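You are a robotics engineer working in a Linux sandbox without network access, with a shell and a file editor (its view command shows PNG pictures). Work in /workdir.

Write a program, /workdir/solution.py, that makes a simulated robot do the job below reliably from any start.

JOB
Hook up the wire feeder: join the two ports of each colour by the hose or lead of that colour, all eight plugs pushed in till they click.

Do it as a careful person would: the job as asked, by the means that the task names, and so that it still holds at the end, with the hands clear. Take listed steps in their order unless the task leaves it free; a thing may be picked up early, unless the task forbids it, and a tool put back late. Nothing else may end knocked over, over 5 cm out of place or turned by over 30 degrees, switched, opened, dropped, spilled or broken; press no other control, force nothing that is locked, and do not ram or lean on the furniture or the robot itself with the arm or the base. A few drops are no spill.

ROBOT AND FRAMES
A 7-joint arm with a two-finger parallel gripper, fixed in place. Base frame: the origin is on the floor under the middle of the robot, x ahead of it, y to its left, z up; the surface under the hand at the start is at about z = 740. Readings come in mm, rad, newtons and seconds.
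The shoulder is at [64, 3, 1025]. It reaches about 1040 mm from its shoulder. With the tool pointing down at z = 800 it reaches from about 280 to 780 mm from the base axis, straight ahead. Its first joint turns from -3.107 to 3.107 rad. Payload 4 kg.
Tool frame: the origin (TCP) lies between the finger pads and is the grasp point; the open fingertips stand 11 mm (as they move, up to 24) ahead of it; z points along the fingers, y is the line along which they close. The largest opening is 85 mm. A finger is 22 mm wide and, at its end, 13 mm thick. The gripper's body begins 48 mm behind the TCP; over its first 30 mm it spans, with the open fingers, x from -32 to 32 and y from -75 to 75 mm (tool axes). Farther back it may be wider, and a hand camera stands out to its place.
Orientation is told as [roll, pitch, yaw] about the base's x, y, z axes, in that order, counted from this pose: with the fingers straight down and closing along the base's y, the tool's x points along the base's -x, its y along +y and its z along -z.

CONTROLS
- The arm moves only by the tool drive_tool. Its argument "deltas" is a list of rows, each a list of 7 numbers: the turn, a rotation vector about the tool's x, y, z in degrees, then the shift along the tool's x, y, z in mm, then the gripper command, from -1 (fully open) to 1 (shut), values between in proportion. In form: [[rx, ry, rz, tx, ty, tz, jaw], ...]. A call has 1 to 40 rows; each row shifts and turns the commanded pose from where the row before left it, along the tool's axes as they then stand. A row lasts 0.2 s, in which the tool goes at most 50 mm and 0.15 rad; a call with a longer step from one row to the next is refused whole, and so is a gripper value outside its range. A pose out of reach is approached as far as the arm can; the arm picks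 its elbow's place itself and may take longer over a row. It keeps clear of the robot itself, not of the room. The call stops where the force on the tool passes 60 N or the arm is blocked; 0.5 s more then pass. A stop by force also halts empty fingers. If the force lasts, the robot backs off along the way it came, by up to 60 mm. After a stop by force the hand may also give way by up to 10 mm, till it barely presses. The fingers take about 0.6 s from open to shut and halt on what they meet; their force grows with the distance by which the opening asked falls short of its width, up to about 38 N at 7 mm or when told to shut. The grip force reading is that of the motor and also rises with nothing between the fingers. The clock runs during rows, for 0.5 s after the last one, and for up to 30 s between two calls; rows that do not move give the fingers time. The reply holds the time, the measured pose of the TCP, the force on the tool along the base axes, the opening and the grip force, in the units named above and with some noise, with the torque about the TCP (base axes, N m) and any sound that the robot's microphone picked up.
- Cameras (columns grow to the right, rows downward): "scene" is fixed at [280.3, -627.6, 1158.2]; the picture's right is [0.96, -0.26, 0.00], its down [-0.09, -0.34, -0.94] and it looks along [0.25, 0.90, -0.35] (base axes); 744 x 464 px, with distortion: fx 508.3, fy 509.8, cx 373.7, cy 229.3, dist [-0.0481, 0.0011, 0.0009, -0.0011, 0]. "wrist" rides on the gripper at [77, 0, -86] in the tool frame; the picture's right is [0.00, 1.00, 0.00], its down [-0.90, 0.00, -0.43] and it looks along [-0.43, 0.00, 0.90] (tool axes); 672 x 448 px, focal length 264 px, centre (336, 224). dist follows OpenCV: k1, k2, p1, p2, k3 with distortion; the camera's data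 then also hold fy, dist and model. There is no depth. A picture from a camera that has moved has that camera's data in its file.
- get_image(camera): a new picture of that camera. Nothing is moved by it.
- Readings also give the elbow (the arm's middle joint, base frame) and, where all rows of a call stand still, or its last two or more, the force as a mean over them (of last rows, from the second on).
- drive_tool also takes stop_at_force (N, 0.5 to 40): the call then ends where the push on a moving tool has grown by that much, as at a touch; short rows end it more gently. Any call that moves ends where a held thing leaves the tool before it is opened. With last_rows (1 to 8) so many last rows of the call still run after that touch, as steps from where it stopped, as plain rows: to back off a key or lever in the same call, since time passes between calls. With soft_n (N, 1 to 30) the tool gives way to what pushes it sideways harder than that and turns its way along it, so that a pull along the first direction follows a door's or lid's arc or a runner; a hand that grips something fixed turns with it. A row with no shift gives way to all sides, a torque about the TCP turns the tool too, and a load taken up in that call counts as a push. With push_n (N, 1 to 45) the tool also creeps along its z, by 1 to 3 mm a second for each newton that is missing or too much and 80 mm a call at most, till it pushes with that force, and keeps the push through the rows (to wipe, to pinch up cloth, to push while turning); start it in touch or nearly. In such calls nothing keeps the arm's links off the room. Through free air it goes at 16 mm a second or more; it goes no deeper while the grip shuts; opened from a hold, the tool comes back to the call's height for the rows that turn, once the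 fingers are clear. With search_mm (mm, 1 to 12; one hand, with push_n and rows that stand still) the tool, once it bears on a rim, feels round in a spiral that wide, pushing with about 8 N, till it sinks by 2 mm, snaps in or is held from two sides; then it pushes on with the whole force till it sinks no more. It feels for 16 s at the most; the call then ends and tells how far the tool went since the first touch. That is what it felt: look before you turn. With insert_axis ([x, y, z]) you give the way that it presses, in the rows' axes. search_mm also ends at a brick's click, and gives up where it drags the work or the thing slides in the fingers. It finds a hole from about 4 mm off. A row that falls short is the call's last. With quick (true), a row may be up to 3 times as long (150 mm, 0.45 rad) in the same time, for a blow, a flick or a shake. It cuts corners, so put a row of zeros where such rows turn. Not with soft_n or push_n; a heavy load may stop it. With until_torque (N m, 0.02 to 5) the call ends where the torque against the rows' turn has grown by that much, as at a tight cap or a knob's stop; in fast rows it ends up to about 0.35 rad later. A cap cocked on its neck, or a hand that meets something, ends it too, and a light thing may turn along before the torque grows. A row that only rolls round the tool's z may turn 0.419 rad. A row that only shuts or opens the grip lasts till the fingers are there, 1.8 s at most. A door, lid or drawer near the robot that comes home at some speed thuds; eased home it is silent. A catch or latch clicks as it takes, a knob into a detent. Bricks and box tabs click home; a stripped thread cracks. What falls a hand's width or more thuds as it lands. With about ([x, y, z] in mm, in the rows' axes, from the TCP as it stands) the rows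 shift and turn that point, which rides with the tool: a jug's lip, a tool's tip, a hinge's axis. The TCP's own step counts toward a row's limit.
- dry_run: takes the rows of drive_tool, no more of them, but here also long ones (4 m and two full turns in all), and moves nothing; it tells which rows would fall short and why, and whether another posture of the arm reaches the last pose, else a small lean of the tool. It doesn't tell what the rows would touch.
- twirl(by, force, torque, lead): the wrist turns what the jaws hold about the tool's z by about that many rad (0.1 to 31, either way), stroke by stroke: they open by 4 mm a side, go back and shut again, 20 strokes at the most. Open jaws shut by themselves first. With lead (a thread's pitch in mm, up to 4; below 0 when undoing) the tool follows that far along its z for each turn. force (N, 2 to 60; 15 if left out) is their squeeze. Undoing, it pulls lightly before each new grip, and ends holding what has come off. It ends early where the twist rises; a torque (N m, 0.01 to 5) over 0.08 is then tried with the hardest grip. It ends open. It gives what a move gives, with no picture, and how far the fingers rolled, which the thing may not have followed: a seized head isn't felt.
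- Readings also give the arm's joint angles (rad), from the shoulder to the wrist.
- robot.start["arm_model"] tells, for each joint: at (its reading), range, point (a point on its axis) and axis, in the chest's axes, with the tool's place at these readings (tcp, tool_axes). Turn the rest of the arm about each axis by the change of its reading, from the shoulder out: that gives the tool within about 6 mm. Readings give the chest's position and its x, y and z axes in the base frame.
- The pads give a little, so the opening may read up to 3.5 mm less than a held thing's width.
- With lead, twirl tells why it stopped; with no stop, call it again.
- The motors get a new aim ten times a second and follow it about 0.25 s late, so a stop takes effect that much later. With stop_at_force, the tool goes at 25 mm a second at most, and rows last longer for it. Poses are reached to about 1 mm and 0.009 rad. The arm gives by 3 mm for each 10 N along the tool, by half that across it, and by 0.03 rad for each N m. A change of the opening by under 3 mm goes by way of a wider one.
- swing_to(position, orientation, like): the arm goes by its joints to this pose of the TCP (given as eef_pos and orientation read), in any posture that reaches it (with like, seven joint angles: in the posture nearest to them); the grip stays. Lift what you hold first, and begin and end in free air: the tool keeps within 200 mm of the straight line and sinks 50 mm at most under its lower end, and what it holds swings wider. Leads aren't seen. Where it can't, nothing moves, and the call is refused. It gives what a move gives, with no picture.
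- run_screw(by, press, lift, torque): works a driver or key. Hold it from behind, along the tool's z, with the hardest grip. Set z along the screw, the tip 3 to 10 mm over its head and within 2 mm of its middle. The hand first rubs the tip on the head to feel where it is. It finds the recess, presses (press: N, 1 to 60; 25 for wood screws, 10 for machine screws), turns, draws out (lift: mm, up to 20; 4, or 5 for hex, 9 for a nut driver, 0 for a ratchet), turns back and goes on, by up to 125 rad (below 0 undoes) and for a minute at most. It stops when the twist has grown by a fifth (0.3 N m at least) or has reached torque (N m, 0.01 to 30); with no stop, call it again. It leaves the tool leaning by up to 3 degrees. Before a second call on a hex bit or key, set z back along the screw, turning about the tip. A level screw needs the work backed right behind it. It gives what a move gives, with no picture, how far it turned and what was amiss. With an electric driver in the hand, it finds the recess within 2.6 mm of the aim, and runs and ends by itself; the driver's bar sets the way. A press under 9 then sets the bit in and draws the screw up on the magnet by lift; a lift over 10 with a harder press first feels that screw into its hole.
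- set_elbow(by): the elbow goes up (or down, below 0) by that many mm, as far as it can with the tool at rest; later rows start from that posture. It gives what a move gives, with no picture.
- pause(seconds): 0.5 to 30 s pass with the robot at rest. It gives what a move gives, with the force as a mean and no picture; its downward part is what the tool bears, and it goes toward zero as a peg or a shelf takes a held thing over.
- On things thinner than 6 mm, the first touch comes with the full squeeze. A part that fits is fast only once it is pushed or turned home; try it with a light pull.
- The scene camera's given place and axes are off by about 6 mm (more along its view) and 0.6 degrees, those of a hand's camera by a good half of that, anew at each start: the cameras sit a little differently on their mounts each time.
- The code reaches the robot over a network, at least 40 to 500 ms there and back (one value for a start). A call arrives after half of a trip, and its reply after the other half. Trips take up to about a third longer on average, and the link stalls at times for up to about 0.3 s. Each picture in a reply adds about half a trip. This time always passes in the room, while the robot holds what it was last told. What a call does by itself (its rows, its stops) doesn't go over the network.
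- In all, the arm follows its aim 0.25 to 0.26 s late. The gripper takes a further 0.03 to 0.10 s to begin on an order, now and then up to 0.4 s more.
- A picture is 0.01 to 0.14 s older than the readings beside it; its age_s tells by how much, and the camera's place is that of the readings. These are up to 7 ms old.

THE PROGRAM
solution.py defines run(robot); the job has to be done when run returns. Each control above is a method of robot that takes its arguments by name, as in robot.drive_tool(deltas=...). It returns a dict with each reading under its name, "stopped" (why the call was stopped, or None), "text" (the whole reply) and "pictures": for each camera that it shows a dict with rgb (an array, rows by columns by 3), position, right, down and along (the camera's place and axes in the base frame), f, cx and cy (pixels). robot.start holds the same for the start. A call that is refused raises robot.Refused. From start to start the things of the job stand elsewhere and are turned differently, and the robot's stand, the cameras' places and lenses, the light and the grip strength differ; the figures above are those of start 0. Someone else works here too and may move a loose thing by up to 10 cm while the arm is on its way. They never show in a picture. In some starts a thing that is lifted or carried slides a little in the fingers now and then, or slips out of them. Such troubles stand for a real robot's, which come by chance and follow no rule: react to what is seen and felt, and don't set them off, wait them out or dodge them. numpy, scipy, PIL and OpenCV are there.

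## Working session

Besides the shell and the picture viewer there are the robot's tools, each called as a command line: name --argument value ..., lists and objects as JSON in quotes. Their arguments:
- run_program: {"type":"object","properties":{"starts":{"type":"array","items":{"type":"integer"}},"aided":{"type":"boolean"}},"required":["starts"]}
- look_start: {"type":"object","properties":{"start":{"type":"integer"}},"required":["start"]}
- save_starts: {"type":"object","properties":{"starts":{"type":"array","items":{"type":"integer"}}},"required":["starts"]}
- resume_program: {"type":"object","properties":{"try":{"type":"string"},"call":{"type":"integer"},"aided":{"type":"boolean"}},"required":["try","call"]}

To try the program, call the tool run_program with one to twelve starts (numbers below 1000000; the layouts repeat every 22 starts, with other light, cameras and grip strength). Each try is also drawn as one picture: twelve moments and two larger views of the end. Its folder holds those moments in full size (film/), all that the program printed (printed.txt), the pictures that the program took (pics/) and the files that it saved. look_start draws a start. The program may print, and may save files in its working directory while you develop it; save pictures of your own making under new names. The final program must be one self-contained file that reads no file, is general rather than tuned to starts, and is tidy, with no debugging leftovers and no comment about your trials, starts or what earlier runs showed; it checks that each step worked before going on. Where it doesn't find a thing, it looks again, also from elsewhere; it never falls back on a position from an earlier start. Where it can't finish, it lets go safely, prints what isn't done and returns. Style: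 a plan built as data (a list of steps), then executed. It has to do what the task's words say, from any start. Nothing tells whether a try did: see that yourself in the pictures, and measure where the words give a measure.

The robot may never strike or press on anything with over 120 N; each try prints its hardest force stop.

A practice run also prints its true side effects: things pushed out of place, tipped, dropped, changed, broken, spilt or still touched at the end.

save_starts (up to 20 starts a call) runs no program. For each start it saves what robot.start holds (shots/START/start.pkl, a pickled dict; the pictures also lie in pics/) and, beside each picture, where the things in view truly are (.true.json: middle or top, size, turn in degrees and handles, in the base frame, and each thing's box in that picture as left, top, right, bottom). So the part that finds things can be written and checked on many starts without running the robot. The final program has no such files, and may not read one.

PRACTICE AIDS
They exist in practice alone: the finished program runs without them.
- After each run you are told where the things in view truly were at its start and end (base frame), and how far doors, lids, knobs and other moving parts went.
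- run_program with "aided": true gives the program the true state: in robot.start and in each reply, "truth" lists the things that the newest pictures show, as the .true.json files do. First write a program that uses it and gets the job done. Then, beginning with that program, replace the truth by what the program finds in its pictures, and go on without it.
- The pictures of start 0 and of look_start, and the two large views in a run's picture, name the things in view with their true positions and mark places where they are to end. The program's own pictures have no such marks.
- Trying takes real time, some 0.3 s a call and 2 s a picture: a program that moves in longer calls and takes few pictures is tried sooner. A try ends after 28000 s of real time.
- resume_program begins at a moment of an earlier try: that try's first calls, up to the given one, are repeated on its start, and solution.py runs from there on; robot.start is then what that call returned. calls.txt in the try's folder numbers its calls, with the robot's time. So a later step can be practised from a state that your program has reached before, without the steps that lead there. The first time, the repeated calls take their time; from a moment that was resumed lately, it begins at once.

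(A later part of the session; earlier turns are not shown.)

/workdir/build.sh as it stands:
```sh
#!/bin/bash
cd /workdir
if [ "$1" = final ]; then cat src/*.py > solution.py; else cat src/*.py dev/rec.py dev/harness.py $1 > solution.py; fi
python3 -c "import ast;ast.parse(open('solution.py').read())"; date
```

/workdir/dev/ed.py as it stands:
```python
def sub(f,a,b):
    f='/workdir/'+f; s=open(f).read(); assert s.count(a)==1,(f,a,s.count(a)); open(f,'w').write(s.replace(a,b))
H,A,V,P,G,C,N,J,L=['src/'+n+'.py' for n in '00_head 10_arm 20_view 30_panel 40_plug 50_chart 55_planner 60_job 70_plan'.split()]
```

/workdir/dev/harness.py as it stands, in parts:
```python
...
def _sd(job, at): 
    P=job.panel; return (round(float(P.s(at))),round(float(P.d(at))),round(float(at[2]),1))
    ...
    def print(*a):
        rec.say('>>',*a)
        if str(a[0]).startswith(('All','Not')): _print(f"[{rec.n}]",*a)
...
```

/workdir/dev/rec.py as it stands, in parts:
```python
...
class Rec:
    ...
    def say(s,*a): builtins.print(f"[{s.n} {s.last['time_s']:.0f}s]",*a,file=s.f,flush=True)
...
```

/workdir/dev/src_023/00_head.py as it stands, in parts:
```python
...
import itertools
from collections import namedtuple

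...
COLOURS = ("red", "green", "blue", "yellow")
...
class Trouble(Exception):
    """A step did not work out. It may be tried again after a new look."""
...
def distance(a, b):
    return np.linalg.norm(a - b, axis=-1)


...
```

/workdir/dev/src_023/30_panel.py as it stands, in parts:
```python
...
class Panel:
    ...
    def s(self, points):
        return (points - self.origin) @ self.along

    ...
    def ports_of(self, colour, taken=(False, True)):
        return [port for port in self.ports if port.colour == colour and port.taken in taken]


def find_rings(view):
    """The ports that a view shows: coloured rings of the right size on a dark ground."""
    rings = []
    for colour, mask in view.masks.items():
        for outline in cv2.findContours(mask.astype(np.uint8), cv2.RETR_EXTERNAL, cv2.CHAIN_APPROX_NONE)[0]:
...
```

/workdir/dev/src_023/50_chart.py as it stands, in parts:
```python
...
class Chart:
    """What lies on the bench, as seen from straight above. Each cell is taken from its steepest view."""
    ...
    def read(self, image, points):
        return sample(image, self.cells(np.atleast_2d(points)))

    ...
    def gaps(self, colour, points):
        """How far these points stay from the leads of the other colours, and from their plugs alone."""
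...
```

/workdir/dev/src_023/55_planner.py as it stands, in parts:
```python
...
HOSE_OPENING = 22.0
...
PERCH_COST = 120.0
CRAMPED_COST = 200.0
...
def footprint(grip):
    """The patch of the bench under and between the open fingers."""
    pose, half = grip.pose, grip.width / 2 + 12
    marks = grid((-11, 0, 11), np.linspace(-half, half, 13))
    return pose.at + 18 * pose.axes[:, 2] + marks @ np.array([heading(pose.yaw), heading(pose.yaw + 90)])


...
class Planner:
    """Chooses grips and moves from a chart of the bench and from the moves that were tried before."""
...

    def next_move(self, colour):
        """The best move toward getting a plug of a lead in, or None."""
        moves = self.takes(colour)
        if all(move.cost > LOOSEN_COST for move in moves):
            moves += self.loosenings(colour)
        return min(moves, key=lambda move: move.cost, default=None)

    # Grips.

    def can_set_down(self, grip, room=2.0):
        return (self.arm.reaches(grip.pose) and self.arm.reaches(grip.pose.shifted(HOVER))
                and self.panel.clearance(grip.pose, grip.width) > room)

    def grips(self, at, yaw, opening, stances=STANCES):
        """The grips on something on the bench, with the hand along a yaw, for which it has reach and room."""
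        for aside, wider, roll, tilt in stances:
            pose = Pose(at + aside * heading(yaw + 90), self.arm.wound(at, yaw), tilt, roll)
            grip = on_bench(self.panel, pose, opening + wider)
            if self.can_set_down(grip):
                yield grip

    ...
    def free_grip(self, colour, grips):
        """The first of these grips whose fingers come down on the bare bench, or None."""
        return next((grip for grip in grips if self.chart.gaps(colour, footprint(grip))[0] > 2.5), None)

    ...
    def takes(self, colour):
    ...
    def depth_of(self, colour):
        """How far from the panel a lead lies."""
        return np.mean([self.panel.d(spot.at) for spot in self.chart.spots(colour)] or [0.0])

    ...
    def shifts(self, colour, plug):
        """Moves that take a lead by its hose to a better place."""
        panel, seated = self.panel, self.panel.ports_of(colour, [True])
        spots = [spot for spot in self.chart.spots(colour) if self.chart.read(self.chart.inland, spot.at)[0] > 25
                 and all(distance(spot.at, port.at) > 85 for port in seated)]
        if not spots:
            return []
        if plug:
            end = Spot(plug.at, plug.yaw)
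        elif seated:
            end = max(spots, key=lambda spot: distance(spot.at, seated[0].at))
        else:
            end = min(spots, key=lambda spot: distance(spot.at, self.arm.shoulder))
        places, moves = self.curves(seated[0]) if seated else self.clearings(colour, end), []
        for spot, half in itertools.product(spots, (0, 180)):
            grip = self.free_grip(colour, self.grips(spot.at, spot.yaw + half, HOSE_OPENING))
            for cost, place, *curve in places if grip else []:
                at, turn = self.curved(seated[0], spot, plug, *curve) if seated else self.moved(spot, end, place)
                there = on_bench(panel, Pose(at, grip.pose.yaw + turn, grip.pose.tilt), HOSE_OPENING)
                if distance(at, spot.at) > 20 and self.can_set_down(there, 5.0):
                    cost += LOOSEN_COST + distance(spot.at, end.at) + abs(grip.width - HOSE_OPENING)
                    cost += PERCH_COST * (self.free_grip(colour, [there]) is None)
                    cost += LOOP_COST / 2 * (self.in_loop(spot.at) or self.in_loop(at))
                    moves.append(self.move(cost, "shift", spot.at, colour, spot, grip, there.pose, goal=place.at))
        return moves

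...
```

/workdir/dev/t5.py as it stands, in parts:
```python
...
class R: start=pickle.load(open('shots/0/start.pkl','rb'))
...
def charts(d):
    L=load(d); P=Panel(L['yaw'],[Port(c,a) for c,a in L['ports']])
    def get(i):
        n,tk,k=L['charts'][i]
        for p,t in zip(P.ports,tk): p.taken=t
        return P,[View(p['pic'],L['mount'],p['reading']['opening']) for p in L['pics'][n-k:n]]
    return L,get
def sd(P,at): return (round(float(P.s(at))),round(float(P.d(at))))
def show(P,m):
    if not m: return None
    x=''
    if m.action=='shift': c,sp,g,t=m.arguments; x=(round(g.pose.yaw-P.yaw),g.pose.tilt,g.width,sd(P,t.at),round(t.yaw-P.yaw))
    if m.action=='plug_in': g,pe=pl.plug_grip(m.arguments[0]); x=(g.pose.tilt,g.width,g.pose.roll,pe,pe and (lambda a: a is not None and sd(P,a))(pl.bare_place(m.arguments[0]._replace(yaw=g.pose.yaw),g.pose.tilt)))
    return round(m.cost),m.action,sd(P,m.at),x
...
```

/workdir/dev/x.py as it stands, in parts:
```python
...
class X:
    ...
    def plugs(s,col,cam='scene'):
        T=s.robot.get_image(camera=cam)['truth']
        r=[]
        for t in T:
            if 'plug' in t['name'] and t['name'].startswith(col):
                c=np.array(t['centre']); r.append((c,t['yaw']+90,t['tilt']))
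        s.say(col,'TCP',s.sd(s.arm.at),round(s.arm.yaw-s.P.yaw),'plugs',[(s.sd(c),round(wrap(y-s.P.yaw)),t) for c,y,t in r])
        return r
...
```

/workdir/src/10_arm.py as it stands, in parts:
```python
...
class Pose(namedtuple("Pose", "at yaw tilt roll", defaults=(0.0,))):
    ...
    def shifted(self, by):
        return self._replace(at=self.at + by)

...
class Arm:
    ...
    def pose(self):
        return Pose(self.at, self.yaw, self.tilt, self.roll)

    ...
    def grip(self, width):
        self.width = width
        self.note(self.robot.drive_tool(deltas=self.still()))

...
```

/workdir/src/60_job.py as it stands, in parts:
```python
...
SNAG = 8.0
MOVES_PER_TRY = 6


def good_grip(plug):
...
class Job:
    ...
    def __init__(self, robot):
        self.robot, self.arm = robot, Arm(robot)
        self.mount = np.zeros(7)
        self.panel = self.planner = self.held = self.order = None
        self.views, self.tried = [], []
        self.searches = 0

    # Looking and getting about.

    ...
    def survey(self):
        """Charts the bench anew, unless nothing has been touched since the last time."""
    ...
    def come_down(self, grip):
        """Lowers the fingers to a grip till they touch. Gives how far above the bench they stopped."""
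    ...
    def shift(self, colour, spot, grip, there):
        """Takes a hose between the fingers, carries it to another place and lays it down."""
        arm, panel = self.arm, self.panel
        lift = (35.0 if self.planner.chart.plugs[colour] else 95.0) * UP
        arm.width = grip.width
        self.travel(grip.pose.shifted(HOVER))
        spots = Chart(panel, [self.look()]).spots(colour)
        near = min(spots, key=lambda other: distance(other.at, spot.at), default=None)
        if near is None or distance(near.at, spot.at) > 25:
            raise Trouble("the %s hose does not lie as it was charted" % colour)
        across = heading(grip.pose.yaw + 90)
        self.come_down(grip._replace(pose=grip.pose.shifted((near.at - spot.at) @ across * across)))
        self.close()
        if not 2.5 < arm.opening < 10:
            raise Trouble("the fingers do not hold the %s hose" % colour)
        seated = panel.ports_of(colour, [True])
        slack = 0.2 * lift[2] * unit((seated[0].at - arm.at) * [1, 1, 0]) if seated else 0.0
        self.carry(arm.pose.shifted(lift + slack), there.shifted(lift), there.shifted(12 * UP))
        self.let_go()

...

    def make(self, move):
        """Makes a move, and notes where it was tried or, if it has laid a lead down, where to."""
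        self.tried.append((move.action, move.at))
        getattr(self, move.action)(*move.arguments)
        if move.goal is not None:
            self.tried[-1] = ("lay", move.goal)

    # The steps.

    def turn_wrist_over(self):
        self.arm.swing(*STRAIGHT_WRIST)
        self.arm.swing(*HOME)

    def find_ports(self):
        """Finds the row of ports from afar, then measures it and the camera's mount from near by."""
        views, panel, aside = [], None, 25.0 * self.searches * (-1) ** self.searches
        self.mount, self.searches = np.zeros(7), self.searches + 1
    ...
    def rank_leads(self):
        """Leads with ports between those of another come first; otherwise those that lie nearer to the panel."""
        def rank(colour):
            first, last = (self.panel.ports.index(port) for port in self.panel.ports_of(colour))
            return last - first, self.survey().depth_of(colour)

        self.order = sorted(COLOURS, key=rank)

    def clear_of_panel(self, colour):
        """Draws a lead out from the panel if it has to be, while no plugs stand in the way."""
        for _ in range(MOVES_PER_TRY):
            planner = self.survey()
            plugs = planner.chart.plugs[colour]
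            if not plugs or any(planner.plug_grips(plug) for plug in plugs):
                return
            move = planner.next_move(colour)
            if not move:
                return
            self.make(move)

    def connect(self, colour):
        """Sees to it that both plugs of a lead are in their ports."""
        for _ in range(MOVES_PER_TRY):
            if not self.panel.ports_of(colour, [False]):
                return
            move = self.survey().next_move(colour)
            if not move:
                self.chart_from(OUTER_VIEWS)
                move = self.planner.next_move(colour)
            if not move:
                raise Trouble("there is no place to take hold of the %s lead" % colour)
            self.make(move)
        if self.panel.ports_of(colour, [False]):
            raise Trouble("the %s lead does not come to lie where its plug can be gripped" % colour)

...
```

```bash
cd /workdir && cat src/50_chart.py dev/harness.py dev/rec.py dev/ov.sh dev/s.sh dev/charts.py dev/t5.py dev/t9.py dev/drops.py
```

```text
# --------------------------------------------------------------------------------- the bench

CELL = 1.5
CHART_CORNER = np.array([-720.0, -130.0])
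CHART_SIZE = np.array([1440.0, 530.0])

# What a plug looks like from above: groups of points in its own axes, and what its colour and black on them count.
PLUG_PATTERN = ((grid(np.linspace(-11, 11, 7), (-6.5, -3, 0, 3, 6.5)), 1.0, 0.0),
                (grid(np.linspace(-11, 11, 7), (-12.5, 12.5)), -0.7, 0.0),
                (grid((19, 22, 25), (-6.5, 0, 6.5)), -0.5, 0.0),
                (grid((16, 18, 20), (-1.5, 1.5)), 0.0, -0.4),
                (grid((-16, -18, -20), (-1.5, 1.5)), 0.0, 0.4),
                (grid((-20, -23, -26), (-8, 8)), -0.4, 0.0),
                (grid((-29, -32, -35, -38), (-1, 1)), 0.4, 0.0))

Spot = namedtuple("Spot", "at yaw")


class Chart:
    """What lies on the bench, as seen from straight above. Each cell is taken from its steepest view."""

    def __init__(self, panel, views):
        self.panel, self.z = panel, panel.bench_z + BARREL_RADIUS
        s, d = np.meshgrid(*(np.arange(low, low + size, CELL) for low, size in zip(CHART_CORNER, CHART_SIZE)))
        self.points = panel.place(s, d, self.z)
        layers = {name: np.zeros(s.shape, bool) for name in (*COLOURS, "wood", "black")}
        steepest = np.full(s.shape, 0.55)
        for view in views:
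            pixels = view.project(self.points)
            steep = (view.at[2] - self.z) / distance(self.points, view.at)
            at_face = s + (panel.s(view.at) - s) * np.clip(-d / np.maximum(panel.d(view.at) - d, 1.0), 0, 1)
            hidden = (d < 4) & (np.maximum(s, at_face) > panel.ends[0]) & (np.minimum(s, at_face) < panel.ends[1])
            better = (steep > steepest) & view.clear(pixels) & ~hidden
            steepest[better] = steep[better]
            for name, mask in {**view.masks, "wood": view.wood, "black": view.black}.items():
                layers[name][better] = sample(mask, pixels[better]) > 0.5
        self.inland, self.black = self.find_bench(layers["wood"]), layers["black"]
        # Closing fills the streaks that highlights leave in a colour.
        self.layers = {colour: self.without_specks(ndimage.binary_closing(layers[colour], np.ones((3, 3)))
                                                   & (self.inland > 0)) for colour in COLOURS}
        self.plugs = {colour: self.find_plugs(colour) for colour in COLOURS if colour != "yellow"}
        for plug in sum(self.plugs.values(), []):
            # A brass nose looks yellow.
            self.layers["yellow"] &= ~self.stroke(plug, BARREL_HALF + 6, NOSE_END - 4, BARREL_RADIUS + 3)
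        self.plugs["yellow"] = self.find_plugs("yellow")
        self.loops, self.room = self.find_loops(), {}

    def cells(self, points):
        return (np.stack([self.panel.s(points), self.panel.d(points)], -1) - CHART_CORNER) / CELL

    def read(self, image, points):
        return sample(image, self.cells(np.atleast_2d(points)))

    def stroke(self, plug, start, end, radius):
        """The cells near a stretch of a plug's axis."""
        ends = self.cells(plug.at + np.outer([start, end], heading(plug.yaw))).round().astype(int).tolist()
        return cv2.line(np.zeros(self.inland.shape, np.uint8), *map(tuple, ends), 1, int(2 * radius / CELL)) > 0

    @staticmethod
    def thickness(mask):
        """For each cell of a mask, how far it is from the nearest one outside."""
        return CELL * cv2.distanceTransform(mask.astype(np.uint8), cv2.DIST_L2, cv2.DIST_MASK_PRECISE)

    @staticmethod
    def without_specks(mask):
        labels, _ = ndimage.label(mask)
        return mask & (np.bincount(labels.ravel())[labels] * CELL ** 2 > 40)

    def find_bench(self, wood):
        """For each cell, how far it is inside the bench's edge."""
        labels, count = ndimage.label(self.without_specks(ndimage.binary_opening(wood, iterations=2)))
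        bench = np.zeros(wood.shape, np.uint8)
        if count:
            joined, _ = ndimage.label(self.thickness(labels == 0) < 14)
            cells = np.argwhere((joined == np.bincount(joined[labels > 0]).argmax()) & (labels > 0))
            cv2.fillConvexPoly(bench, cv2.convexHull(cells[:, ::-1].astype(np.int32)), 1)
        return self.thickness(bench)

    def find_plugs(self, colour):
        """The loose plugs of a colour, the clearest first."""
        mask = self.layers[colour]
        coloured, black = (cv2.GaussianBlur(layer.astype(np.float32), (0, 0), 0.8) for layer in (mask, self.black))
        labels, count = ndimage.label(self.thickness(mask) > 6.6)
        trials = grid(np.arange(-6, 6.1, 1.5), (-1.5, 0, 1.5), np.radians(np.arange(0, 360, 6)))
        found = []
        for label in range(1, count + 1):
            middle = np.argwhere(labels == label).mean(0)[::-1]
            turns = np.exp(1j * trials[:, 2:])
            centres = complex(*middle) + (trials[:, :1] + 1j * trials[:, 1:2]) * turns / CELL
            scores = np.zeros(len(trials))
            for points, in_colour, in_black in PLUG_PATTERN:
                cells = centres + turns * (points @ [1, 1j]) / CELL
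                image = in_colour * coloured + in_black * black
                scores += sample(image, np.stack([cells.real, cells.imag], -1)).mean(1)
            best = scores.argmax()
            s, d = CHART_CORNER + CELL * np.array([centres[best, 0].real, centres[best, 0].imag])
            plug = Plug(colour, self.panel.place(s, d, self.z), self.panel.yaw + 90 + np.degrees(trials[best, 2]), 0.0)
            seated = any(abs(s - self.panel.s(port.at)) < 30 and d < 40 for port in self.panel.ports_of(colour, [True]))
            if scores[best] > 0.85 and not seated:
                found.append((scores[best], plug))
        found.sort(key=lambda entry: -entry[0])
        return [plug for _, plug in found[:len(self.panel.ports_of(colour, [False]))]]

    def find_loops(self):
        """The cells within the loops of the leads that are in both their ports."""
        loops = np.zeros(self.inland.shape, np.uint8)
        for colour, mask in self.layers.items():
            if mask.any() and not self.panel.ports_of(colour, [False]):
                labels, _ = ndimage.label(mask)
                cells = np.argwhere(mask & (np.bincount(labels.ravel())[labels] * CELL ** 2 > 150))
                if len(cells):
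                    cv2.fillConvexPoly(loops, cv2.convexHull(cells[:, ::-1].astype(np.int32)), 1)
        return loops

    def spots(self, colour):
        """Places along the hose of a colour, away from its plugs, with the way it runs there."""
        mask = self.layers[colour]
        thickness = self.thickness(mask)
        hose = self.points[mask]
        spots = []
        for point in self.points[mask & (thickness == ndimage.maximum_filter(thickness, 3))]:
            if (any(distance(point, spot.at) < 10 for spot in spots)
                    or any(distance(point, plug.at) < BOOT_END + 12 for plug in self.plugs[colour])):
                continue
            near = hose[distance(hose, point) < 15]
            _, spreads, axes = np.linalg.svd(near - near.mean(0), full_matrices=False)
            if len(near) > 28 and spreads[0] > 2.2 * spreads[1]:
                spots.append(Spot(at_height(near.mean(0), self.panel.bench_z + HOSE_RADIUS), yaw_of(axes[0])))
        return spots

    def whole_lead(self, colour):
        """The cells of a lead, with its pieces joined where something hides it."""
        labels, count = ndimage.label(self.layers[colour])
        pieces = [np.argwhere(labels == label)[:, ::-1] for label in range(1, count + 1)]
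        lead, joined = self.layers[colour].astype(np.uint8), pieces[:1]
        del pieces[:1]
        while pieces:
            tree = KDTree(np.vstack(joined))
            links = [tree.query(piece) for piece in pieces]
            index = int(np.argmin([lengths.min() for lengths, _ in links]))
            (lengths, others), piece = links[index], pieces.pop(index)
            if CELL * lengths.min() < 130:
                ends = (piece[lengths.argmin()], tree.data[others[lengths.argmin()]])
                cv2.line(lead, *(tuple(map(int, end)) for end in ends), 1, int(2 * HOSE_RADIUS / CELL))
            joined.append(piece)
        return lead > 0

    def gaps(self, colour, points):
        """How far these points stay from the leads of the other colours, and from their plugs alone."""
        if colour not in self.room:
            others = [other for other in COLOURS if other != colour]
            plugs = np.zeros(self.inland.shape, bool)
            for plug in (plug for other in others for plug in self.plugs[other]):
                plugs |= self.stroke(plug, -BOOT_END, NOSE_END - 3, 4.0) | self.stroke(plug, 0, BARREL_HALF, 8.5)
            leads = np.any([plugs, *(self.whole_lead(other) for other in others)], 0)
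            self.room[colour] = (self.thickness(~leads), self.thickness(~plugs))
        return [float(self.read(room, points).min()) for room in self.room[colour]]


# development harness
_run, _print = run, print
def _sd(job, at): 
    P=job.panel; return (round(float(P.s(at))),round(float(P.d(at))),round(float(at[2]),1))
def _truth(T):
    return [Plug(t['name'].split()[0],np.array(t['centre'],float),t['yaw']+90,t['tilt']-90).changed(np.array([-5.5,0,0,0,0])) for t in T or [] if 'plug' in t['name']]
def _err(p,T):
    T=[t for t in _truth(T) if t.colour==p.colour]
    if not T: return None
    t=min(T,key=lambda t:distance(t.at,p.at)); return np.r_[(p.at-t.at)@t.axes,wrap(p.yaw-t.yaw),p.pitch-t.pitch]
def run(robot):
    global print, fit_plug, stands_proud
    np.set_printoptions(precision=1,suppress=True,linewidth=200)
    rec=Rec(robot); jobs=[]; fits=[]
    def print(*a):
        rec.say('>>',*a)
        if str(a[0]).startswith(('All','Not')): _print(f"[{rec.n}]",*a)
    init=Job.__init__
    def __init__(s,r):
        init(s,r); jobs.append(s)
        if 'RESUME' in globals(): RESUME(s)
    Job.__init__=__init__
    def wrapm(name,before=None,after=None):
        f=getattr(Job,name)
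        def g(s,*a):
            if before: rec.say(name,before(s,*a))
            r=f(s,*a)
            if after: 
                t=after(s,r,*a)
                if t: rec.say(name,'->',t)
            return r
        g.__name__=name; setattr(Job,name,g)
    seen=set()
    def sv(s,r,*a):
        r=s.planner.chart
        if id(r) in seen: return
        seen.add(id(r)); rec.keep.append(r)
        rec.chartlog=getattr(rec,'chartlog',[])+[(len(rec.pics),[p.taken for p in s.panel.ports],len(s.views))]
        return ' '.join(c[0]+str([_sd(s,p.at)[:2]+(round(wrap(p.yaw-s.panel.yaw)),) for p in r.plugs[c]]) for c in COLOURS if r.plugs[c] or s.panel.ports_of(c,[False]))
    wrapm('chart_from',after=sv)
    wrapm('plug_in',lambda s,p,port:(p.colour,_sd(s,p.at),'->',_sd(s,port.at)))
    wrapm('measure',after=lambda s,r,p:(_sd(s,r[0].at),round(r[0].pitch),'tilt',r[1].pose.tilt,'w',r[1].width,'roll',r[1].pose.roll,'perch',s.planner.plug_grip(r[0])[1]))
    wrapm('hold',after=lambda s,r,p:(s.held.at,round(s.held.pitch,1)))
    wrapm('check_grip',after=lambda s,r:(s.held.at,round(s.held.pitch,1)))
    wrapm('push_home',after=lambda s,r,p:(r,_sd(s,s.in_hand().at)))
    wrapm('press',after=lambda s,r:(r,round(s.short(),1)))
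    wrapm('reseat',lambda s,p,x:(p.colour,round(x,1)))
    wrapm('regrip',lambda s,p:(_sd(s,p.at)))
    wrapm('come_down',after=lambda s,r,p:f'{r:.1f}')
    wrapm('shift',lambda s,c,spot,g,t:(c,_sd(s,g.pose.at),round(g.pose.yaw-s.panel.yaw),g.width,'->',_sd(s,t.at),round(t.yaw-s.panel.yaw)))
    wrapm('rake',lambda s,at,p:(_sd(s,at),_sd(s,p.pose.at)))
    _sp=stands_proud
    def stands_proud(v,P,p):
        r=_sp(v,P,p); rec.say('proud',p.colour,round(r,1)); return r
    _fit=fit_plug
    def fit_plug(views,guess,spread,start=None):
        r=_fit(views,guess,spread,start); rec.say('fit',len(views),_sd(jobs[0],r[0].at),round(r[0].pitch,1),round(r[1],2),'err',_err(r[0],rec.truth))
        fits.append((len(rec.pics),len(views),tuple(guess),spread,start)); return r
    try: _run(rec)
    except Exception as e:
        import traceback; rec.say(traceback.format_exc().replace('~','').replace('^','')); _print('EXC',repr(e))
    finally:
        j=jobs[0]; P=j.panel
        rec.save(mount=j.mount,yaw=P and P.yaw,ports=P and [(p.colour,p.at) for p in P.ports],fits=fits,charts=getattr(rec,'chartlog',[]))
import pickle, builtins
class Rec:
    """Development wrapper: records pictures and calls."""
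    def __init__(s, robot):
        s.r=robot; s.start=robot.start; s.Refused=robot.Refused; s.pics=[]; s.keep=[]; s.chartlog=[]; s.f=open('log.txt','w'); s.n=0; s.last=robot.start; s.truth=robot.start.get('truth')
    def say(s,*a): builtins.print(f"[{s.n} {s.last['time_s']:.0f}s]",*a,file=s.f,flush=True)
    def __getattr__(s,name):
        def call(**k):
            s.n+=1
            r=getattr(s.r,name)(**k)
            if 'eef_pos' in r:
                s.last=r
                more0=('heard: %s | '%r['heard'] if r.get('heard') else ''); extra=' '.join(f"{a}={b}" for a,b in k.items() if a not in('deltas','insert_axis','like','position','orientation'))
                more=more0+' | '.join(l for l in r['text'].split('\n') if l.startswith(('the tool went','stopped')))
                builtins.print(f"   {s.n} {r['time_s']:.1f} {name[:5]} {len(k.get('deltas',[]))} {extra} p{r['eef_pos']} o{np.round(np.degrees(r['orientation']),1).tolist()} F{r['force']} w{r['opening']} q6={r['joint angles'][5]} q7={r['joint angles'][6]} {more[:150]}",file=s.f,flush=True)
            if name=='get_image':
                p=dict(r['pictures'][k['camera']]); p['jpg']=cv2.imencode('.png',p.pop('rgb'))[1]
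                s.pics.append(dict(n=s.n,cam=k['camera'],pic=p,truth=r.get('truth'),reading={a:s.last[a] for a in('eef_pos','orientation','opening')})); s.truth=r.get('truth')
                builtins.print(f"   {s.n} picture {len(s.pics)-1} {k['camera']}",file=s.f,flush=True)
            return r
        return call
    def save(s,**more):
        pickle.dump(dict(pics=s.pics,**more),open('log.pkl','wb'))
#!/bin/bash
for d in runs/$1_start*; do f=$d/log.txt; echo "${d#runs/} in=$(grep -c '] plug_in' $f) shift=$(grep -c '] shift' $f) rake=$(grep -c '] rake' $f) snap=$(grep -c 'snap' $f) regrip=$(grep -c '] regrip' $f) reseat=$(grep -c '] reseat' $f) thud=$(grep -c thud $f) proud=$(grep '] proud' $f | tail -8 | awk '{printf "%s ",$5}')"; grep '>>' $f | grep -v 'All eight' | cut -c1-110 | sed 's/^/      /' | head -${2:-8}; done
#!/bin/bash
# short story of a try
grep '^\[' runs/$1/log.txt | grep -v -e ' fit ' -e come_down -e 'take ->' -e check_grip -e 'push_home -> (True' -e '] press' -e '] proud' -e ' is in$' -e 'lead: shift' -e 'lead: rake' | sed 's/chart_from -> //; s/, /,/g; s/\.[0-9]*)/)/g' | cut -c1-190 | head -${2:-60} | tail -n +${3:-1}
# usage: charts.py run_dir i j k ... : draws the surveys
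exec(open('dev/t3.py').read().split("if __name__")[0])
d=sys.argv[1]; L=load(d); P=Panel(L['yaw'],[Port(c,a) for c,a in L['ports']])
ims=[]; print([(i,L['pics'][n-1]['n']) for i,(n,*t) in enumerate(L['charts'])])
for i in map(int,sys.argv[2:]):
    n,tk,k=L['charts'][i]
    for p,t in zip(P.ports,tk): p.taken=t
    C=Chart(P,[View(p['pic'],L['mount'],p['reading']['opening']) for p in L['pics'][n-k:n]])
    im=np.ascontiguousarray(draw(C)[20:,100:-20]); cv2.putText(im,f"{i} call {L['pics'][n-1]['n']}",(5,15),0,.5,(255,255,255)); ims.append(im)
while len(ims)%2: ims.append(0*ims[0])
if ims: Image.fromarray(np.vstack([np.hstack(ims[i:i+2]) for i in range(0,len(ims),2)])).save('v/m.png')
# offline: planner on logged charts
exec(open('dev/lib.py').read())
import time
class R: start=pickle.load(open('shots/0/start.pkl','rb'))
arm=Arm(R)
def charts(d):
    L=load(d); P=Panel(L['yaw'],[Port(c,a) for c,a in L['ports']])
    def get(i):
        n,tk,k=L['charts'][i]
        for p,t in zip(P.ports,tk): p.taken=t
        return P,[View(p['pic'],L['mount'],p['reading']['opening']) for p in L['pics'][n-k:n]]
    return L,get
def sd(P,at): return (round(float(P.s(at))),round(float(P.d(at))))
def show(P,m):
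    if not m: return None
    x=''
    if m.action=='shift': c,sp,g,t=m.arguments; x=(round(g.pose.yaw-P.yaw),g.pose.tilt,g.width,sd(P,t.at),round(t.yaw-P.yaw))
    if m.action=='plug_in': g,pe=pl.plug_grip(m.arguments[0]); x=(g.pose.tilt,g.width,g.pose.roll,pe,pe and (lambda a: a is not None and sd(P,a))(pl.bare_place(m.arguments[0]._replace(yaw=g.pose.yaw),g.pose.tilt)))
    return round(m.cost),m.action,sd(P,m.at),x
if __name__=='__main__':
  for a in sys.argv[1:]:
    d,i=a.split(':'); L,get=charts('runs/'+d); P,V=get(int(i)); pl=Planner(arm,Chart(P,V),[])
    print(a,[int(shows_plug(V,P,p)) for p in P.ports],[int(p.taken) for p in P.ports])
    for c in COLOURS:
        if P.ports_of(c,[False]): t=time.time(); m=pl.next_move(c); print('  ',c,show(P,m),round(time.time()-t,1))
# how far loose leads get pushed out, from the logs
import re,glob,sys,ast
for f in sorted(sum((glob.glob(f'runs/{b}_start*/log.txt') for b in sys.argv[1:]),[])):
    touched=set(); first={}; out={}; last=None
    for l in open(f):
        m=re.match(r"\[(\d+) \d+s\] (plug_in|shift) \('(\w)",l)
        if m: touched.add(m[3]); last=m[2][0]+':'+m[3]
        m=re.match(r'\[(\d+) \d+s\] chart_from -> (.*)',l)
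        if m:
            for c,v in re.findall(r'(\w)(\[.*?\])',m[2]):
                v=ast.literal_eval(v); d=max([p[1] for p in v] or [0])
                first.setdefault(c,(d,len(v)))
                if c not in touched and (d>first[c][0]+20 and d>225 or len(v)<first[c][1]):
                    t=f"{d}/{len(v)}"
                    if c not in out: out[c]=[f"{first[c][0]}->",last]
                    if out[c][-1]!=t: out[c].append(t)
    s=int(re.search(r'start(\d+)',f)[1])
    if out: print(f[5:-8],'L',s%22,' '.join(f"{c}:{' '.join(map(str,v))}" for c,v in out.items()))


# development: drop the carried plug now and then
def RESUME(job):
    import random
    rec=job.robot; rnd=random.Random(int(rec.start['pictures']['wrist']['rgb'].astype(int).sum())); state={'n':0}
    real=Rec.__getattr__(rec,'drive_tool')
    def drive_tool(**k):
        rows=k['deltas']
        if job.held is not None and k.get('stop_at_force')==SNAG and len(rows)>12 and state['n']<3 and rnd.random()<0.17:
            state['n']+=1; n=rnd.randint(5,len(rows)-1)
            r=real(**{**k,'deltas':rows[:n]})
            if r['stopped']: return r
            real(deltas=[[0,0,0,0,0,0,0.3]]*2)
            real(deltas=[[0,0,0,0,0,-14,0.3]])
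            r=dict(real(deltas=[[0,0,0,0,0,0,1.0]]))
            rec.say('>> DROP',_sd(job,np.array(r['eef_pos'])),r['opening'])
            r['stopped']='the held thing left the tool'
            return r
        return real(**k)
    rec.drive_tool=drive_tool
```

```bash
cd /workdir && dev/s.sh 024_start71 30; python3 dev/charts.py runs/024_start71 0 1 2 3; python3 dev/t9.py 019 020 021 022 023 024
```

```text
[28 59s] r[(39,80,-90),(351,56,84)] g[(-366,27,-78),(-57,68,96)] b[(318,175,78),(-47,248,-102)] y[(-347,233,-102),(11,140,72)]
[28 59s] plug_in ('green',(-57,68,749),'->',(-86,0,780))
[32 67s] measure -> ((-57,69,749),0,'tilt',5.0,'w',26.0,'roll',0.0,'perch',False)
[39 78s] hold -> (array([-0.7, 0. ,15.9]),np.float64(-4))
[57 116s] r[(39,80,-90),(354,56,84)] g[(-254,260,-126)] b[(318,175,78),(-47,248,-102)] y[(13,140,66)]
[57 116s] plug_in ('green',(-254,260,749),'->',(-159,0,780))
[61 124s] measure -> ((-255,261,749),0,'tilt',12.0,'w',28.0,'roll',0.0,'perch',True)
[68 134s] hold -> (array([ 0.7, 0. ,22.1]),np.float64(-11))
[70 139s] regrip (-255,236,749)
[71 141s] hold -> (array([-0.6, 0. ,17.9]),np.float64(-11))
[94 189s] r[(39,80,-90),(352,56,84)] b[(325,218,72),(-47,290,-90)] y[]
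[94 189s] plug_in ('red',(39,80,749),'->',(88,0,780))
[98 197s] measure -> ((38,80,749),0,'tilt',12.0,'w',28.0,'roll',0.0,'perch',False)
[103 205s] hold -> (array([ 1.1, 0. ,17. ]),np.float64(-12))
[107 216s] >> DROP (93,81,836) 0.0
[107 216s] >> connect: the lead has slipped out of the fingers
[116 227s] r[(351,213,108),(70,76,-60)] b[(320,232,84),(-50,285,-102)] y[]
[116 227s] plug_in ('red',(70,76,749),'->',(88,0,780))
[120 233s] measure -> ((71,76,749),0,'tilt',12.0,'w',28.0,'roll',0.0,'perch',False)
[126 243s] hold -> (array([ 0.4, 0. ,17.1]),np.float64(-11))
[144 278s] r[(288,226,114)] b[(320,255,90),(-49,286,-102)] y[]
[144 278s] plug_in ('red',(288,226,749),'->',(166,0,780))
[148 287s] measure -> ((287,227,749),0,'tilt',12.0,'w',28.0,'roll',0.0,'perch',True)
[155 298s] hold -> (array([-0.8, 0. ,19.1]),np.float64(-12))
[159 304s] >> DROP (280,225,831) 0.0
[159 304s] >> connect: the lead has slipped out of the fingers
[169 318s] r[(261,257,126)] b[(-49,284,-96)] y[]
[169 318s] plug_in ('red',(261,257,749),'->',(166,0,780))
[173 327s] measure -> ((260,257,749),0,'tilt',12.0,'w',26.0,'roll',0.0,'perch',False)
[180 338s] hold -> (array([-1. , 0. ,17.4]),np.float64(-11))
[(0, 28), (1, 57), (2, 94), (3, 116), (4, 144), (5, 169), (6, 203), (7, 211), (8, 219), (9, 227), (10, 235), (11, 243), (12, 251), (13, 259), (14, 267)]
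020_start12 L 12 b:30-> p:g 0/0
020_start7 L 7 r:63-> None 90/1 3/1 58/1 94/1
021_start11 L 11 r:46-> None 61/1 y:187-> s:g 252/2 251/2 250/2
021_start3 L 3 y:142-> p:g 0/0
021_start6 L 6 y:85-> p:g 96/1
021_start7 L 7 b:197-> p:r 257/2 268/2 264/2 267/2 264/2
022_start12 L 12 y:113-> None 113/1
022_start13 L 13 b:150-> p:r 146/1
022_start5 L 5 y:234-> p:g 275/2 276/2 277/2 276/2
023_start46 L 2 b:162-> p:r 163/1
023_start56 L 12 y:112-> s:g 82/1
023_start57 L 13 b:150-> s:r 149/1
023_start58 L 14 y:44-> p:g 44/1 45/1
024_start67 L 1 b:253-> p:r 277/2 278/2 277/2 278/2 276/2
024_start68 L 2 b:163-> p:r 151/1 152/1
024_start71 L 5 y:233-> p:g 140/1 0/0 b:248-> p:g 290/2 285/2 286/2 284/1 283/1 284/1 283/1
024_start77 L 11 y:187-> p:g 261/2 262/2 b:256-> s:y 157/1 0/0
024_start82 L 16 y:258-> p:g 280/2 279/2 280/2 289/2 291/2 292/2 291/2
024_start83 L 17 g:178-> p:r 254/2 253/2
```

View /workdir/v/m.png

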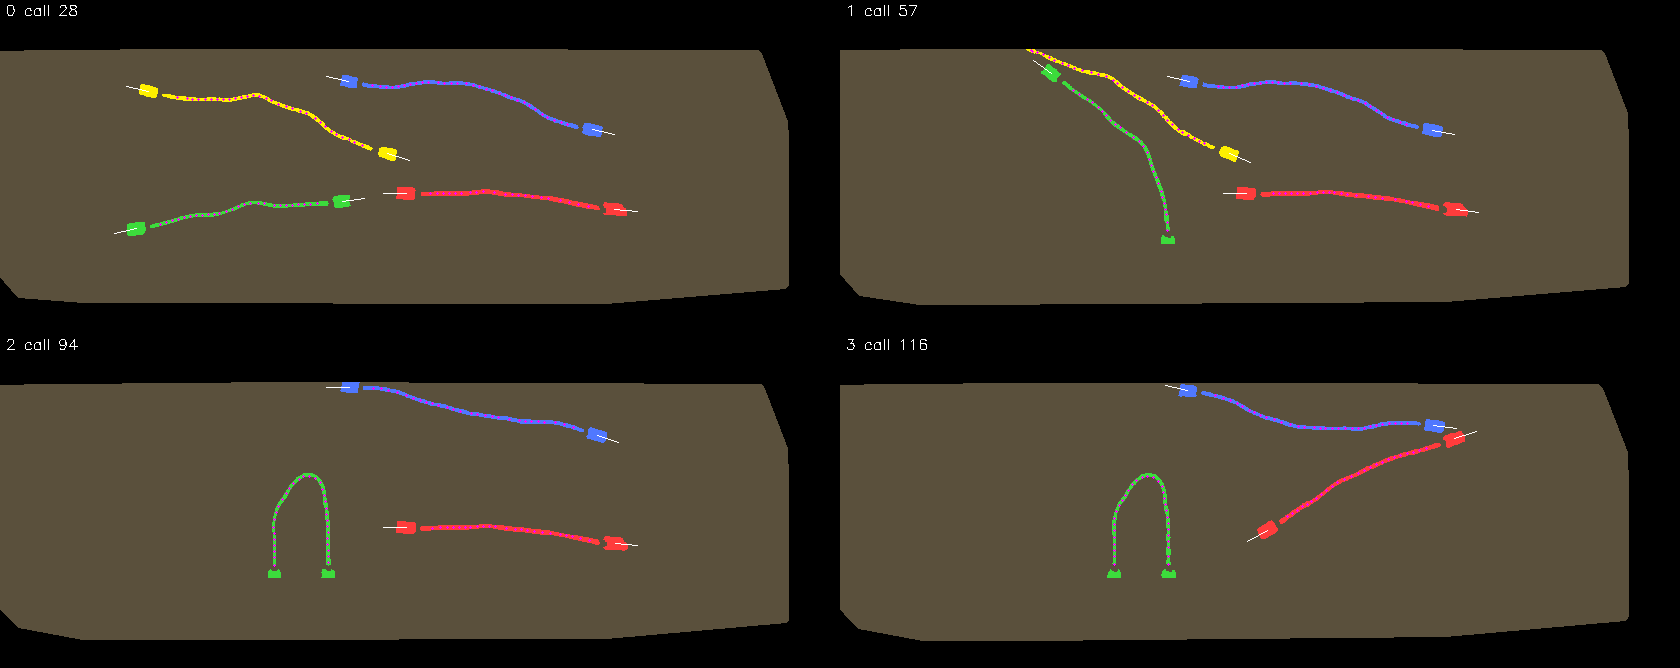

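```bash
cd /workdir && grep -n '] shift\|] chart_from\|>>' runs/024_start77/log.txt | cut -c1-170 | sed -n 18,32p; python3 dev/charts.py runs/024_start77 8 9 10 11
```

```text
362:[266 506s] chart_from -> b[(327, 157, 72)] y[]
363:[266 506s] shift ('yellow', (-51, 267, 764.4), 11, 22.0, '->', (-197, 145, 764.4), 90)
385:[286 550s] chart_from -> b[] y[(-279, 183, -90)]
405:[299 577s] >> DROP (-236, 78, 835.1) 0.0
406:[299 577s] >> connect: the lead has slipped out of the fingers
416:[308 586s] chart_from -> b[] y[(-280, 89, -60)]
454:[335 634s] chart_from -> b[]
[(0, 28), (1, 55), (2, 77), (3, 99), (4, 118), (5, 144), (6, 170), (7, 190), (8, 215), (9, 243), (10, 266), (11, 286), (12, 308), (13, 335)]
```

View /workdir/v/m.png

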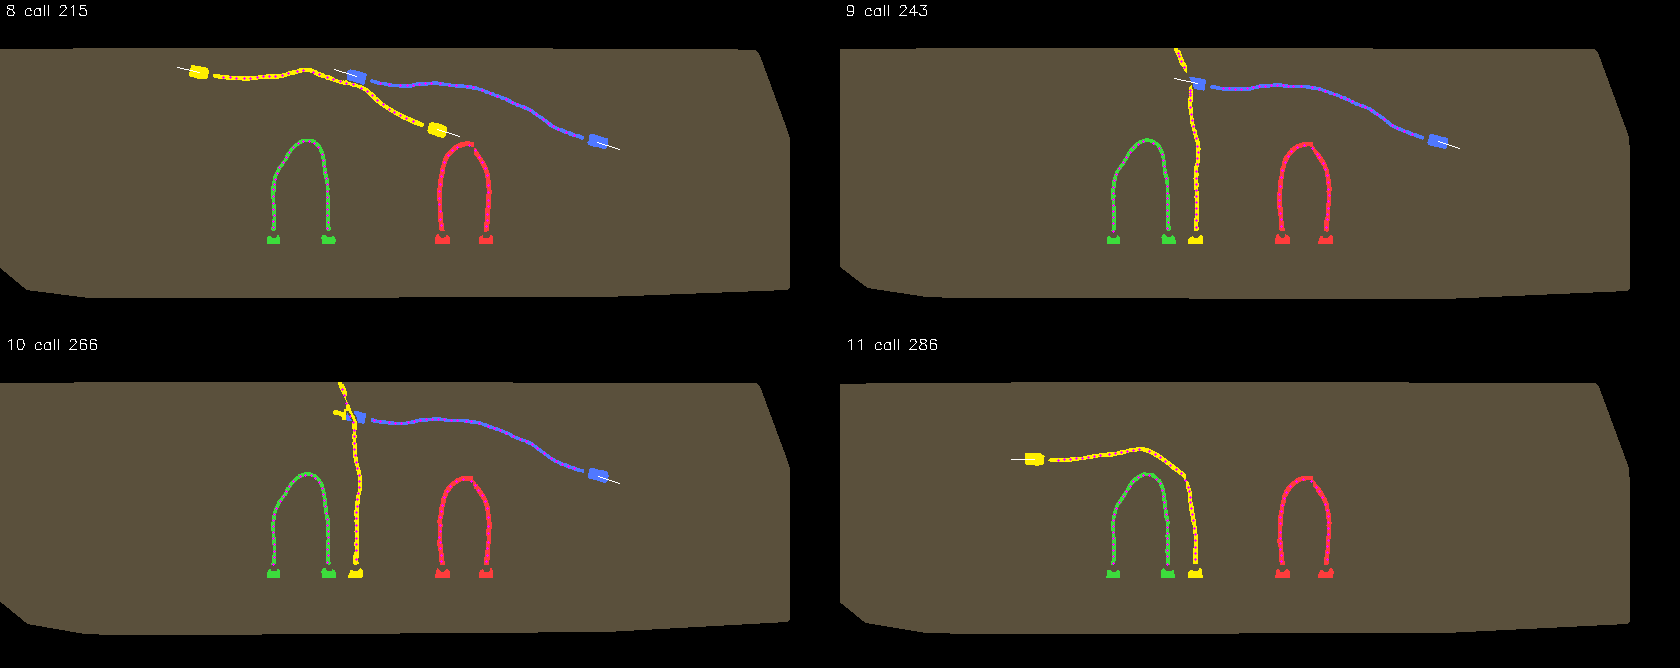

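```bash
cd /workdir && sed -n 363,378p runs/024_start77/log.txt | cut -c1-210; sed -n 335,345p runs/024_start77/log.txt | cut -c1-210; grep -h -A12 '] shift' runs/02[1-4]_start*/log.txt | grep come_down | awk '{print $5}' | sort -n | awk '{a[int($1)]++} END{for(k in a) print k,a[k]}' | sort -n | tr '\n' ';'
```

```text
[266 506s] shift ('yellow', (-51, 267, 764.4), 11, 22.0, '->', (-197, 145, 764.4), 90)
   267 510.5 drive 10  p[385.4, 147.7, 817.8] o[0.1, -5.2, 11.4] F[0.3, 0.0, -0.6] w21.5 q6=-0.668 q7=-1.194 
   268 picture 73 wrist
   269 512.1 drive 2  p[384.4, 145.5, 795.9] o[0.1, -5.1, 11.4] F[-0.3, 0.5, 0.0] w21.5 q6=-0.62 q7=-1.278 
   270 513.9 drive 6 stop_at_force=4 p[384.4, 145.8, 773.4] o[0.0, -5.1, 11.4] F[-0.5, 0.9, 0.3] w21.5 q6=-0.562 q7=-1.367 
   271 515.0 drive 11 stop_at_force=2.5 p[385.0, 145.3, 772.5] o[0.0, -5.2, 11.4] F[-0.4, -0.8, 0.2] w21.5 q6=-0.56 q7=-1.368 stopped in row 3: the force on the tool changed by as much as was asked; the command
[271 515s] come_down -> 8.1
   272 516.0 drive 1  p[384.7, 145.4, 772.5] o[0.0, -5.1, 11.5] F[-0.5, -0.8, 0.1] w4.8 q6=-0.56 q7=-1.368 heard: thud, thud | 
   273 524.8 drive 40 stop_at_force=8.0 p[458.4, 71.5, 862.9] o[0.0, -5.1, 52.8] F[-0.1, -0.5, -1.0] w4.8 q6=-0.997 q7=-0.106 
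   274 532.3 drive 35 stop_at_force=8.0 p[506.7, 1.7, 775.9] o[0.1, -4.9, 89.8] F[-0.1, 0.2, -0.4] w4.8 q6=-1.101 q7=0.644 
   275 533.9 drive 6 stop_at_force=3 p[506.7, 2.0, 764.8] o[0.0, -4.8, 89.8] F[-0.9, -0.4, 0.2] w4.8 q6=-1.093 q7=0.628 stopped in row 5: the force on the tool changed by as much as was asked; the commanded pos
   276 534.9 drive 1  p[506.7, 1.9, 764.8] o[0.0, -4.9, 89.8] F[-0.5, 0.0, 1.1] w27.4 q6=-1.093 q7=0.628 
   277 538.7 drive 16 stop_at_force=8.0 p[506.3, 1.3, 840.5] o[0.0, -4.9, 89.8] F[0.2, -0.5, 0.2] w27.4 q6=-1.211 q7=0.703 
   278 539.9 drive 3  p[506.2, 1.3, 875.9] o[0.0, -4.8, 89.8] F[-0.5, 0.5, -0.6] w27.4 q6=-1.269 q7=0.742 
   279 543.4 drive 15  p[516.3, -141.6, 964.1] o[0.3, 8.0, -0.1] F[0.7, -0.4, -0.1] w85.1 q6=-1.52 q7=-0.23 
   280 picture 74 wrist
[243 461s] chart_from -> b[(326, 158, 72), (-35, 245, -102)] y[]
[243 461s] shift ('yellow', (-45, 224, 765.3), -2, 22.0, '->', (-113, 198, 765.3), 57)
   244 465.8 drive 10  p[428.0, 153.9, 820.8] o[0.3, -12.0, -2.3] F[-0.6, -0.1, 0.1] w22.4 q6=-0.635 q7=-1.553 
   245 picture 68 wrist
   246 467.4 drive 2  p[427.9, 157.7, 796.3] o[0.2, -12.0, -2.2] F[0.3, -0.5, 0.1] w22.4 q6=-0.599 q7=-1.667 
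   247 468.3 drive 2  p[428.0, 158.3, 796.9] o[-0.2, -12.1, -2.5] F[0.1, 0.3, 0.0] w22.4 q6=-0.609 q7=-1.672 
   248 469.3 drive 2  p[427.9, 158.4, 796.8] o[-0.2, -12.0, -2.5] F[-0.2, -1.2, 0.1] w22.4 q6=-0.609 q7=-1.672 
   249 470.3 drive 2  p[427.8, 158.4, 797.9] o[-0.2, -12.1, -2.5] F[0.0, 0.3, -0.3] w22.4 q6=-0.611 q7=-1.667 
   250 472.1 drive 6 stop_at_force=4 p[427.5, 157.5, 774.5] o[0.2, -11.7, -2.5] F[-0.3, 0.2, -0.1] w22.4 q6=-0.56 q7=-1.759 
   251 474.2 drive 12 stop_at_force=2.5 p[427.9, 157.6, 765.7] o[0.1, -11.7, -2.5] F[-1.3, 0.1, 1.1] w22.4 q6=-0.546 q7=-1.799 stopped in row 8: the force on the tool changed by as much as was asked; the comman
[251 474s] come_down -> 0.4
-1 15;0 136;8 1;
```

```bash
cd /workdir && cp -r src dev/src_024 && cat > /tmp/e.py <<'EOF'
exec(open('dev/ed.py').read())
sub(C,'''    def spots(self, colour):
''','''    def brink(self, colour):
        """The place where a lead has come to the bench's edge, or None."""
        cells = self.layers[colour] & (self.inland < BRINK)
        return self.points[cells].mean(0) if cells.any() else None

    def spots(self, colour):
''')
sub(C,'''CHART_SIZE = np.array([1440.0, 530.0])
''','''CHART_SIZE = np.array([1440.0, 530.0])
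BRINK = 12.0
''')
sub(N,'''    # Grips.
''','''    def rescue(self, colour):
        """The best move to keep a loose lead at the bench's edge from sliding off, or None.

        It is plugged in at one end, unless it would then lie across a loose lead that belongs within its loop.
        """
        panel, brink = self.panel, self.chart.brink(colour)
        if brink is None or panel.ports_of(colour, [True]):
            return None
        end = min(self.chart.plugs[colour] + self.chart.spots(colour), default=None,
                  key=lambda part: distance(part.at, brink))
        moves = self.shifts(colour, end)
        if all(panel.ports_of(port.colour, [True]) for port in panel.ports_within(colour)):
            moves += self.takes(colour)
        return min(moves, key=lambda move: move.cost, default=None)

    # Grips.
''')
sub(N,'''            grip = self.free_grip(colour, self.grips(spot.at, spot.yaw + half, HOSE_OPENING))
            for cost, place, *curve in places if grip else []:
''','''            grip = self.free_grip(colour, self.grips(spot.at, spot.yaw + half, HOSE_OPENING))
            if not grip:
                continue
            tightness = max(0.0, 1 - self.chart.gaps(colour, footprint(grip))[0] / 15)
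            for cost, place, *curve in places:
''')
sub(N,'''                    cost += PERCH_COST * (self.free_grip(colour, [there]) is None)
''','''                    cost += CRAMPED_COST * tightness + PERCH_COST * (self.free_grip(colour, [there]) is None)
''')
sub(P,'''        return [port for port in self.ports if port.colour == colour and port.taken in taken]
''','''        return [port for port in self.ports if port.colour == colour and port.taken in taken]

    def ports_within(self, colour):
        """The ports between the two of a colour."""
        first, last = (self.ports.index(port) for port in self.ports_of(colour))
        return self.ports[first + 1:last]
''')
sub(J,'''        def rank(colour):
            first, last = (self.panel.ports.index(port) for port in self.panel.ports_of(colour))
            return last - first, self.survey().depth_of(colour)

        self.order = sorted(COLOURS, key=rank)
''','''        planner = self.survey()
        self.order = sorted(COLOURS, key=lambda each: (len(self.panel.ports_within(each)), planner.depth_of(each)))
''')
sub(J,'''        self.come_down(grip._replace(pose=grip.pose.shifted((near.at - spot.at) @ across * across)))
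''','''        if self.come_down(grip._replace(pose=grip.pose.shifted((near.at - spot.at) @ across * across))) > 5:
            raise Trouble("something is under the fingers beside the %s hose" % colour)
''')
sub(J,'''    # The steps.
''','''    def keep_on_bench(self):
        """Sees to the loose leads that the others have pushed to the bench's edge."""
        for colour in COLOURS:
            move = self.rescues[colour] < RESCUES_PER_LEAD and self.survey().rescue(colour)
            if move:
                self.rescues[colour] += 1
                self.make(move)

    # The steps.
''')
sub(J,'''                return
            move = self.survey().next_move(colour)
''','''                return
            self.keep_on_bench()
            move = self.survey().next_move(colour)
''')
sub(J,'''MOVES_PER_TRY = 6
''','''MOVES_PER_TRY = 6
RESCUES_PER_LEAD = 3
''')
sub(J,'''        self.searches = 0

''','''        self.searches, self.rescues = 0, Counter()

''')
sub(H,'from collections import namedtuple','from collections import Counter, namedtuple')
sub('dev/harness.py','''    seen=set()
    def sv(s,r,*a):
        r=s.planner.chart
        if id(r) in seen: return
        seen.add(id(r)); rec.keep.append(r)
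''','''    _resc=Planner.rescue
    def rescue(s,c):
        m=_resc(s,c)
        if m: rec.say('>> RESCUE',c,m.action,round(m.cost),_sd(jobs[0],s.chart.brink(c)))
        return m
    Planner.rescue=rescue
    def sv(s,r,*a):
        r=s.planner.chart
''')
EOF
python3 /tmp/e.py && ./build.sh && cat dev/lib.py | head -20 && cat > dev/t10.py <<'EOF'
# offline: where would a rescue be made?
exec(open('dev/t5.py').read().split("if __name__")[0])
import glob
for d in sorted(sum((glob.glob(f'runs/{b}*') for b in sys.argv[1:]),[])):
    try: L,get=charts(d)
    except Exception as e: continue
    out=[]
    for i in range(len(L['charts'])):
        P,V=get(i)
        if all(P.ports_of(c,[True]) for c in COLOURS): break
        pl=Planner(arm,Chart(P,V),[])
        for c in COLOURS:
            b=pl.chart.brink(c)
            if b is not None and not P.ports_of(c,[True]): out.append((i,c,sd(P,b),show(P,pl.rescue(c))))
    if out: print(d[5:],*out[:4],sep='\n    ',flush=True)
EOF
time python3 dev/t10.py 024_start71 024_start77 024_start82 024_start67 022_start5
```

```text
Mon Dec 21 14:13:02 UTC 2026
import glob,pickle,sys,json
for f in sorted(glob.glob('/workdir/src/*.py')): exec(compile(open(f).read(),f,'exec'))
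from PIL import Image
np.set_printoptions(precision=2,suppress=True,linewidth=200)
def load(d):
    L=pickle.load(open(d+'/log.pkl','rb'))
    for p in L['pics']: p['pic']['rgb']=cv2.imdecode(p['pic'].pop('jpg'),1)
    return L
022_start5
    (2, 'yellow', (-343, 289), (0, 'plug_in', (11, 140), (12.0, 28.0, 0.0, False, False)))
    (3, 'yellow', (-344, 289), (0, 'plug_in', (12, 139), (12.0, 28.0, 0.0, False, False)))
    (4, 'yellow', (-343, 288), (0, 'plug_in', (12, 140), (12.0, 28.0, 0.0, False, False)))
    (5, 'yellow', (-344, 289), (0, 'plug_in', (11, 140), (12.0, 28.0, 0.0, False, False)))
024_start67
    (4, 'blue', (361, 286), (0, 'plug_in', (-22, 240), (12.0, 28.0, 0.0, False, False)))
    (5, 'blue', (361, 286), (0, 'plug_in', (-22, 236), (12.0, 28.0, 0.0, False, False)))
    (6, 'blue', (361, 286), (0, 'plug_in', (-22, 238), (12.0, 28.0, 0.0, False, False)))
    (7, 'blue', (359, 286), (110, 'plug_in', (350, 278), (12.0, 28.0, 0.0, False, False)))
024_start71
    (1, 'yellow', (-276, 292), (0, 'plug_in', (13, 140), (12.0, 28.0, 0.0, False, False)))
    (2, 'blue', (-32, 292), (574, 'shift', (60, 271), (72, 12.0, 22.0, (56, 197), 72)))
    (3, 'blue', (-49, 290), (531, 'shift', (15, 270), (69, 12.0, 22.0, (-5, 199), 69)))
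    (4, 'blue', (-49, 291), (529, 'shift', (13, 270), (69, 12.0, 22.0, (-7, 199), 69)))
024_start82
    (2, 'yellow', (-331, 289), (100, 'plug_in', (-325, 280), (12.0, 28.0, 0.0, False, False)))
    (3, 'yellow', (-330, 289), (100, 'plug_in', (-325, 280), (12.0, 28.0, 0.0, False, False)))
    (4, 'yellow', (-330, 289), (100, 'plug_in', (-324, 279), (12.0, 28.0, 0.0, False, False)))
    (5, 'yellow', (-331, 289), (100, 'plug_in', (-324, 279), (12.0, 28.0, 0.0, False, False)))
real	2m22.425s
user	2m14.752s
sys	0m2.211s
```

```bash
cd /workdir && sed -i 's/^BRINK = 12.0/BRINK = 8.0/' src/50_chart.py && ./build.sh && grep -c DROP solution.py
```

```text
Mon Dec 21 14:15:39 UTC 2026
0
```

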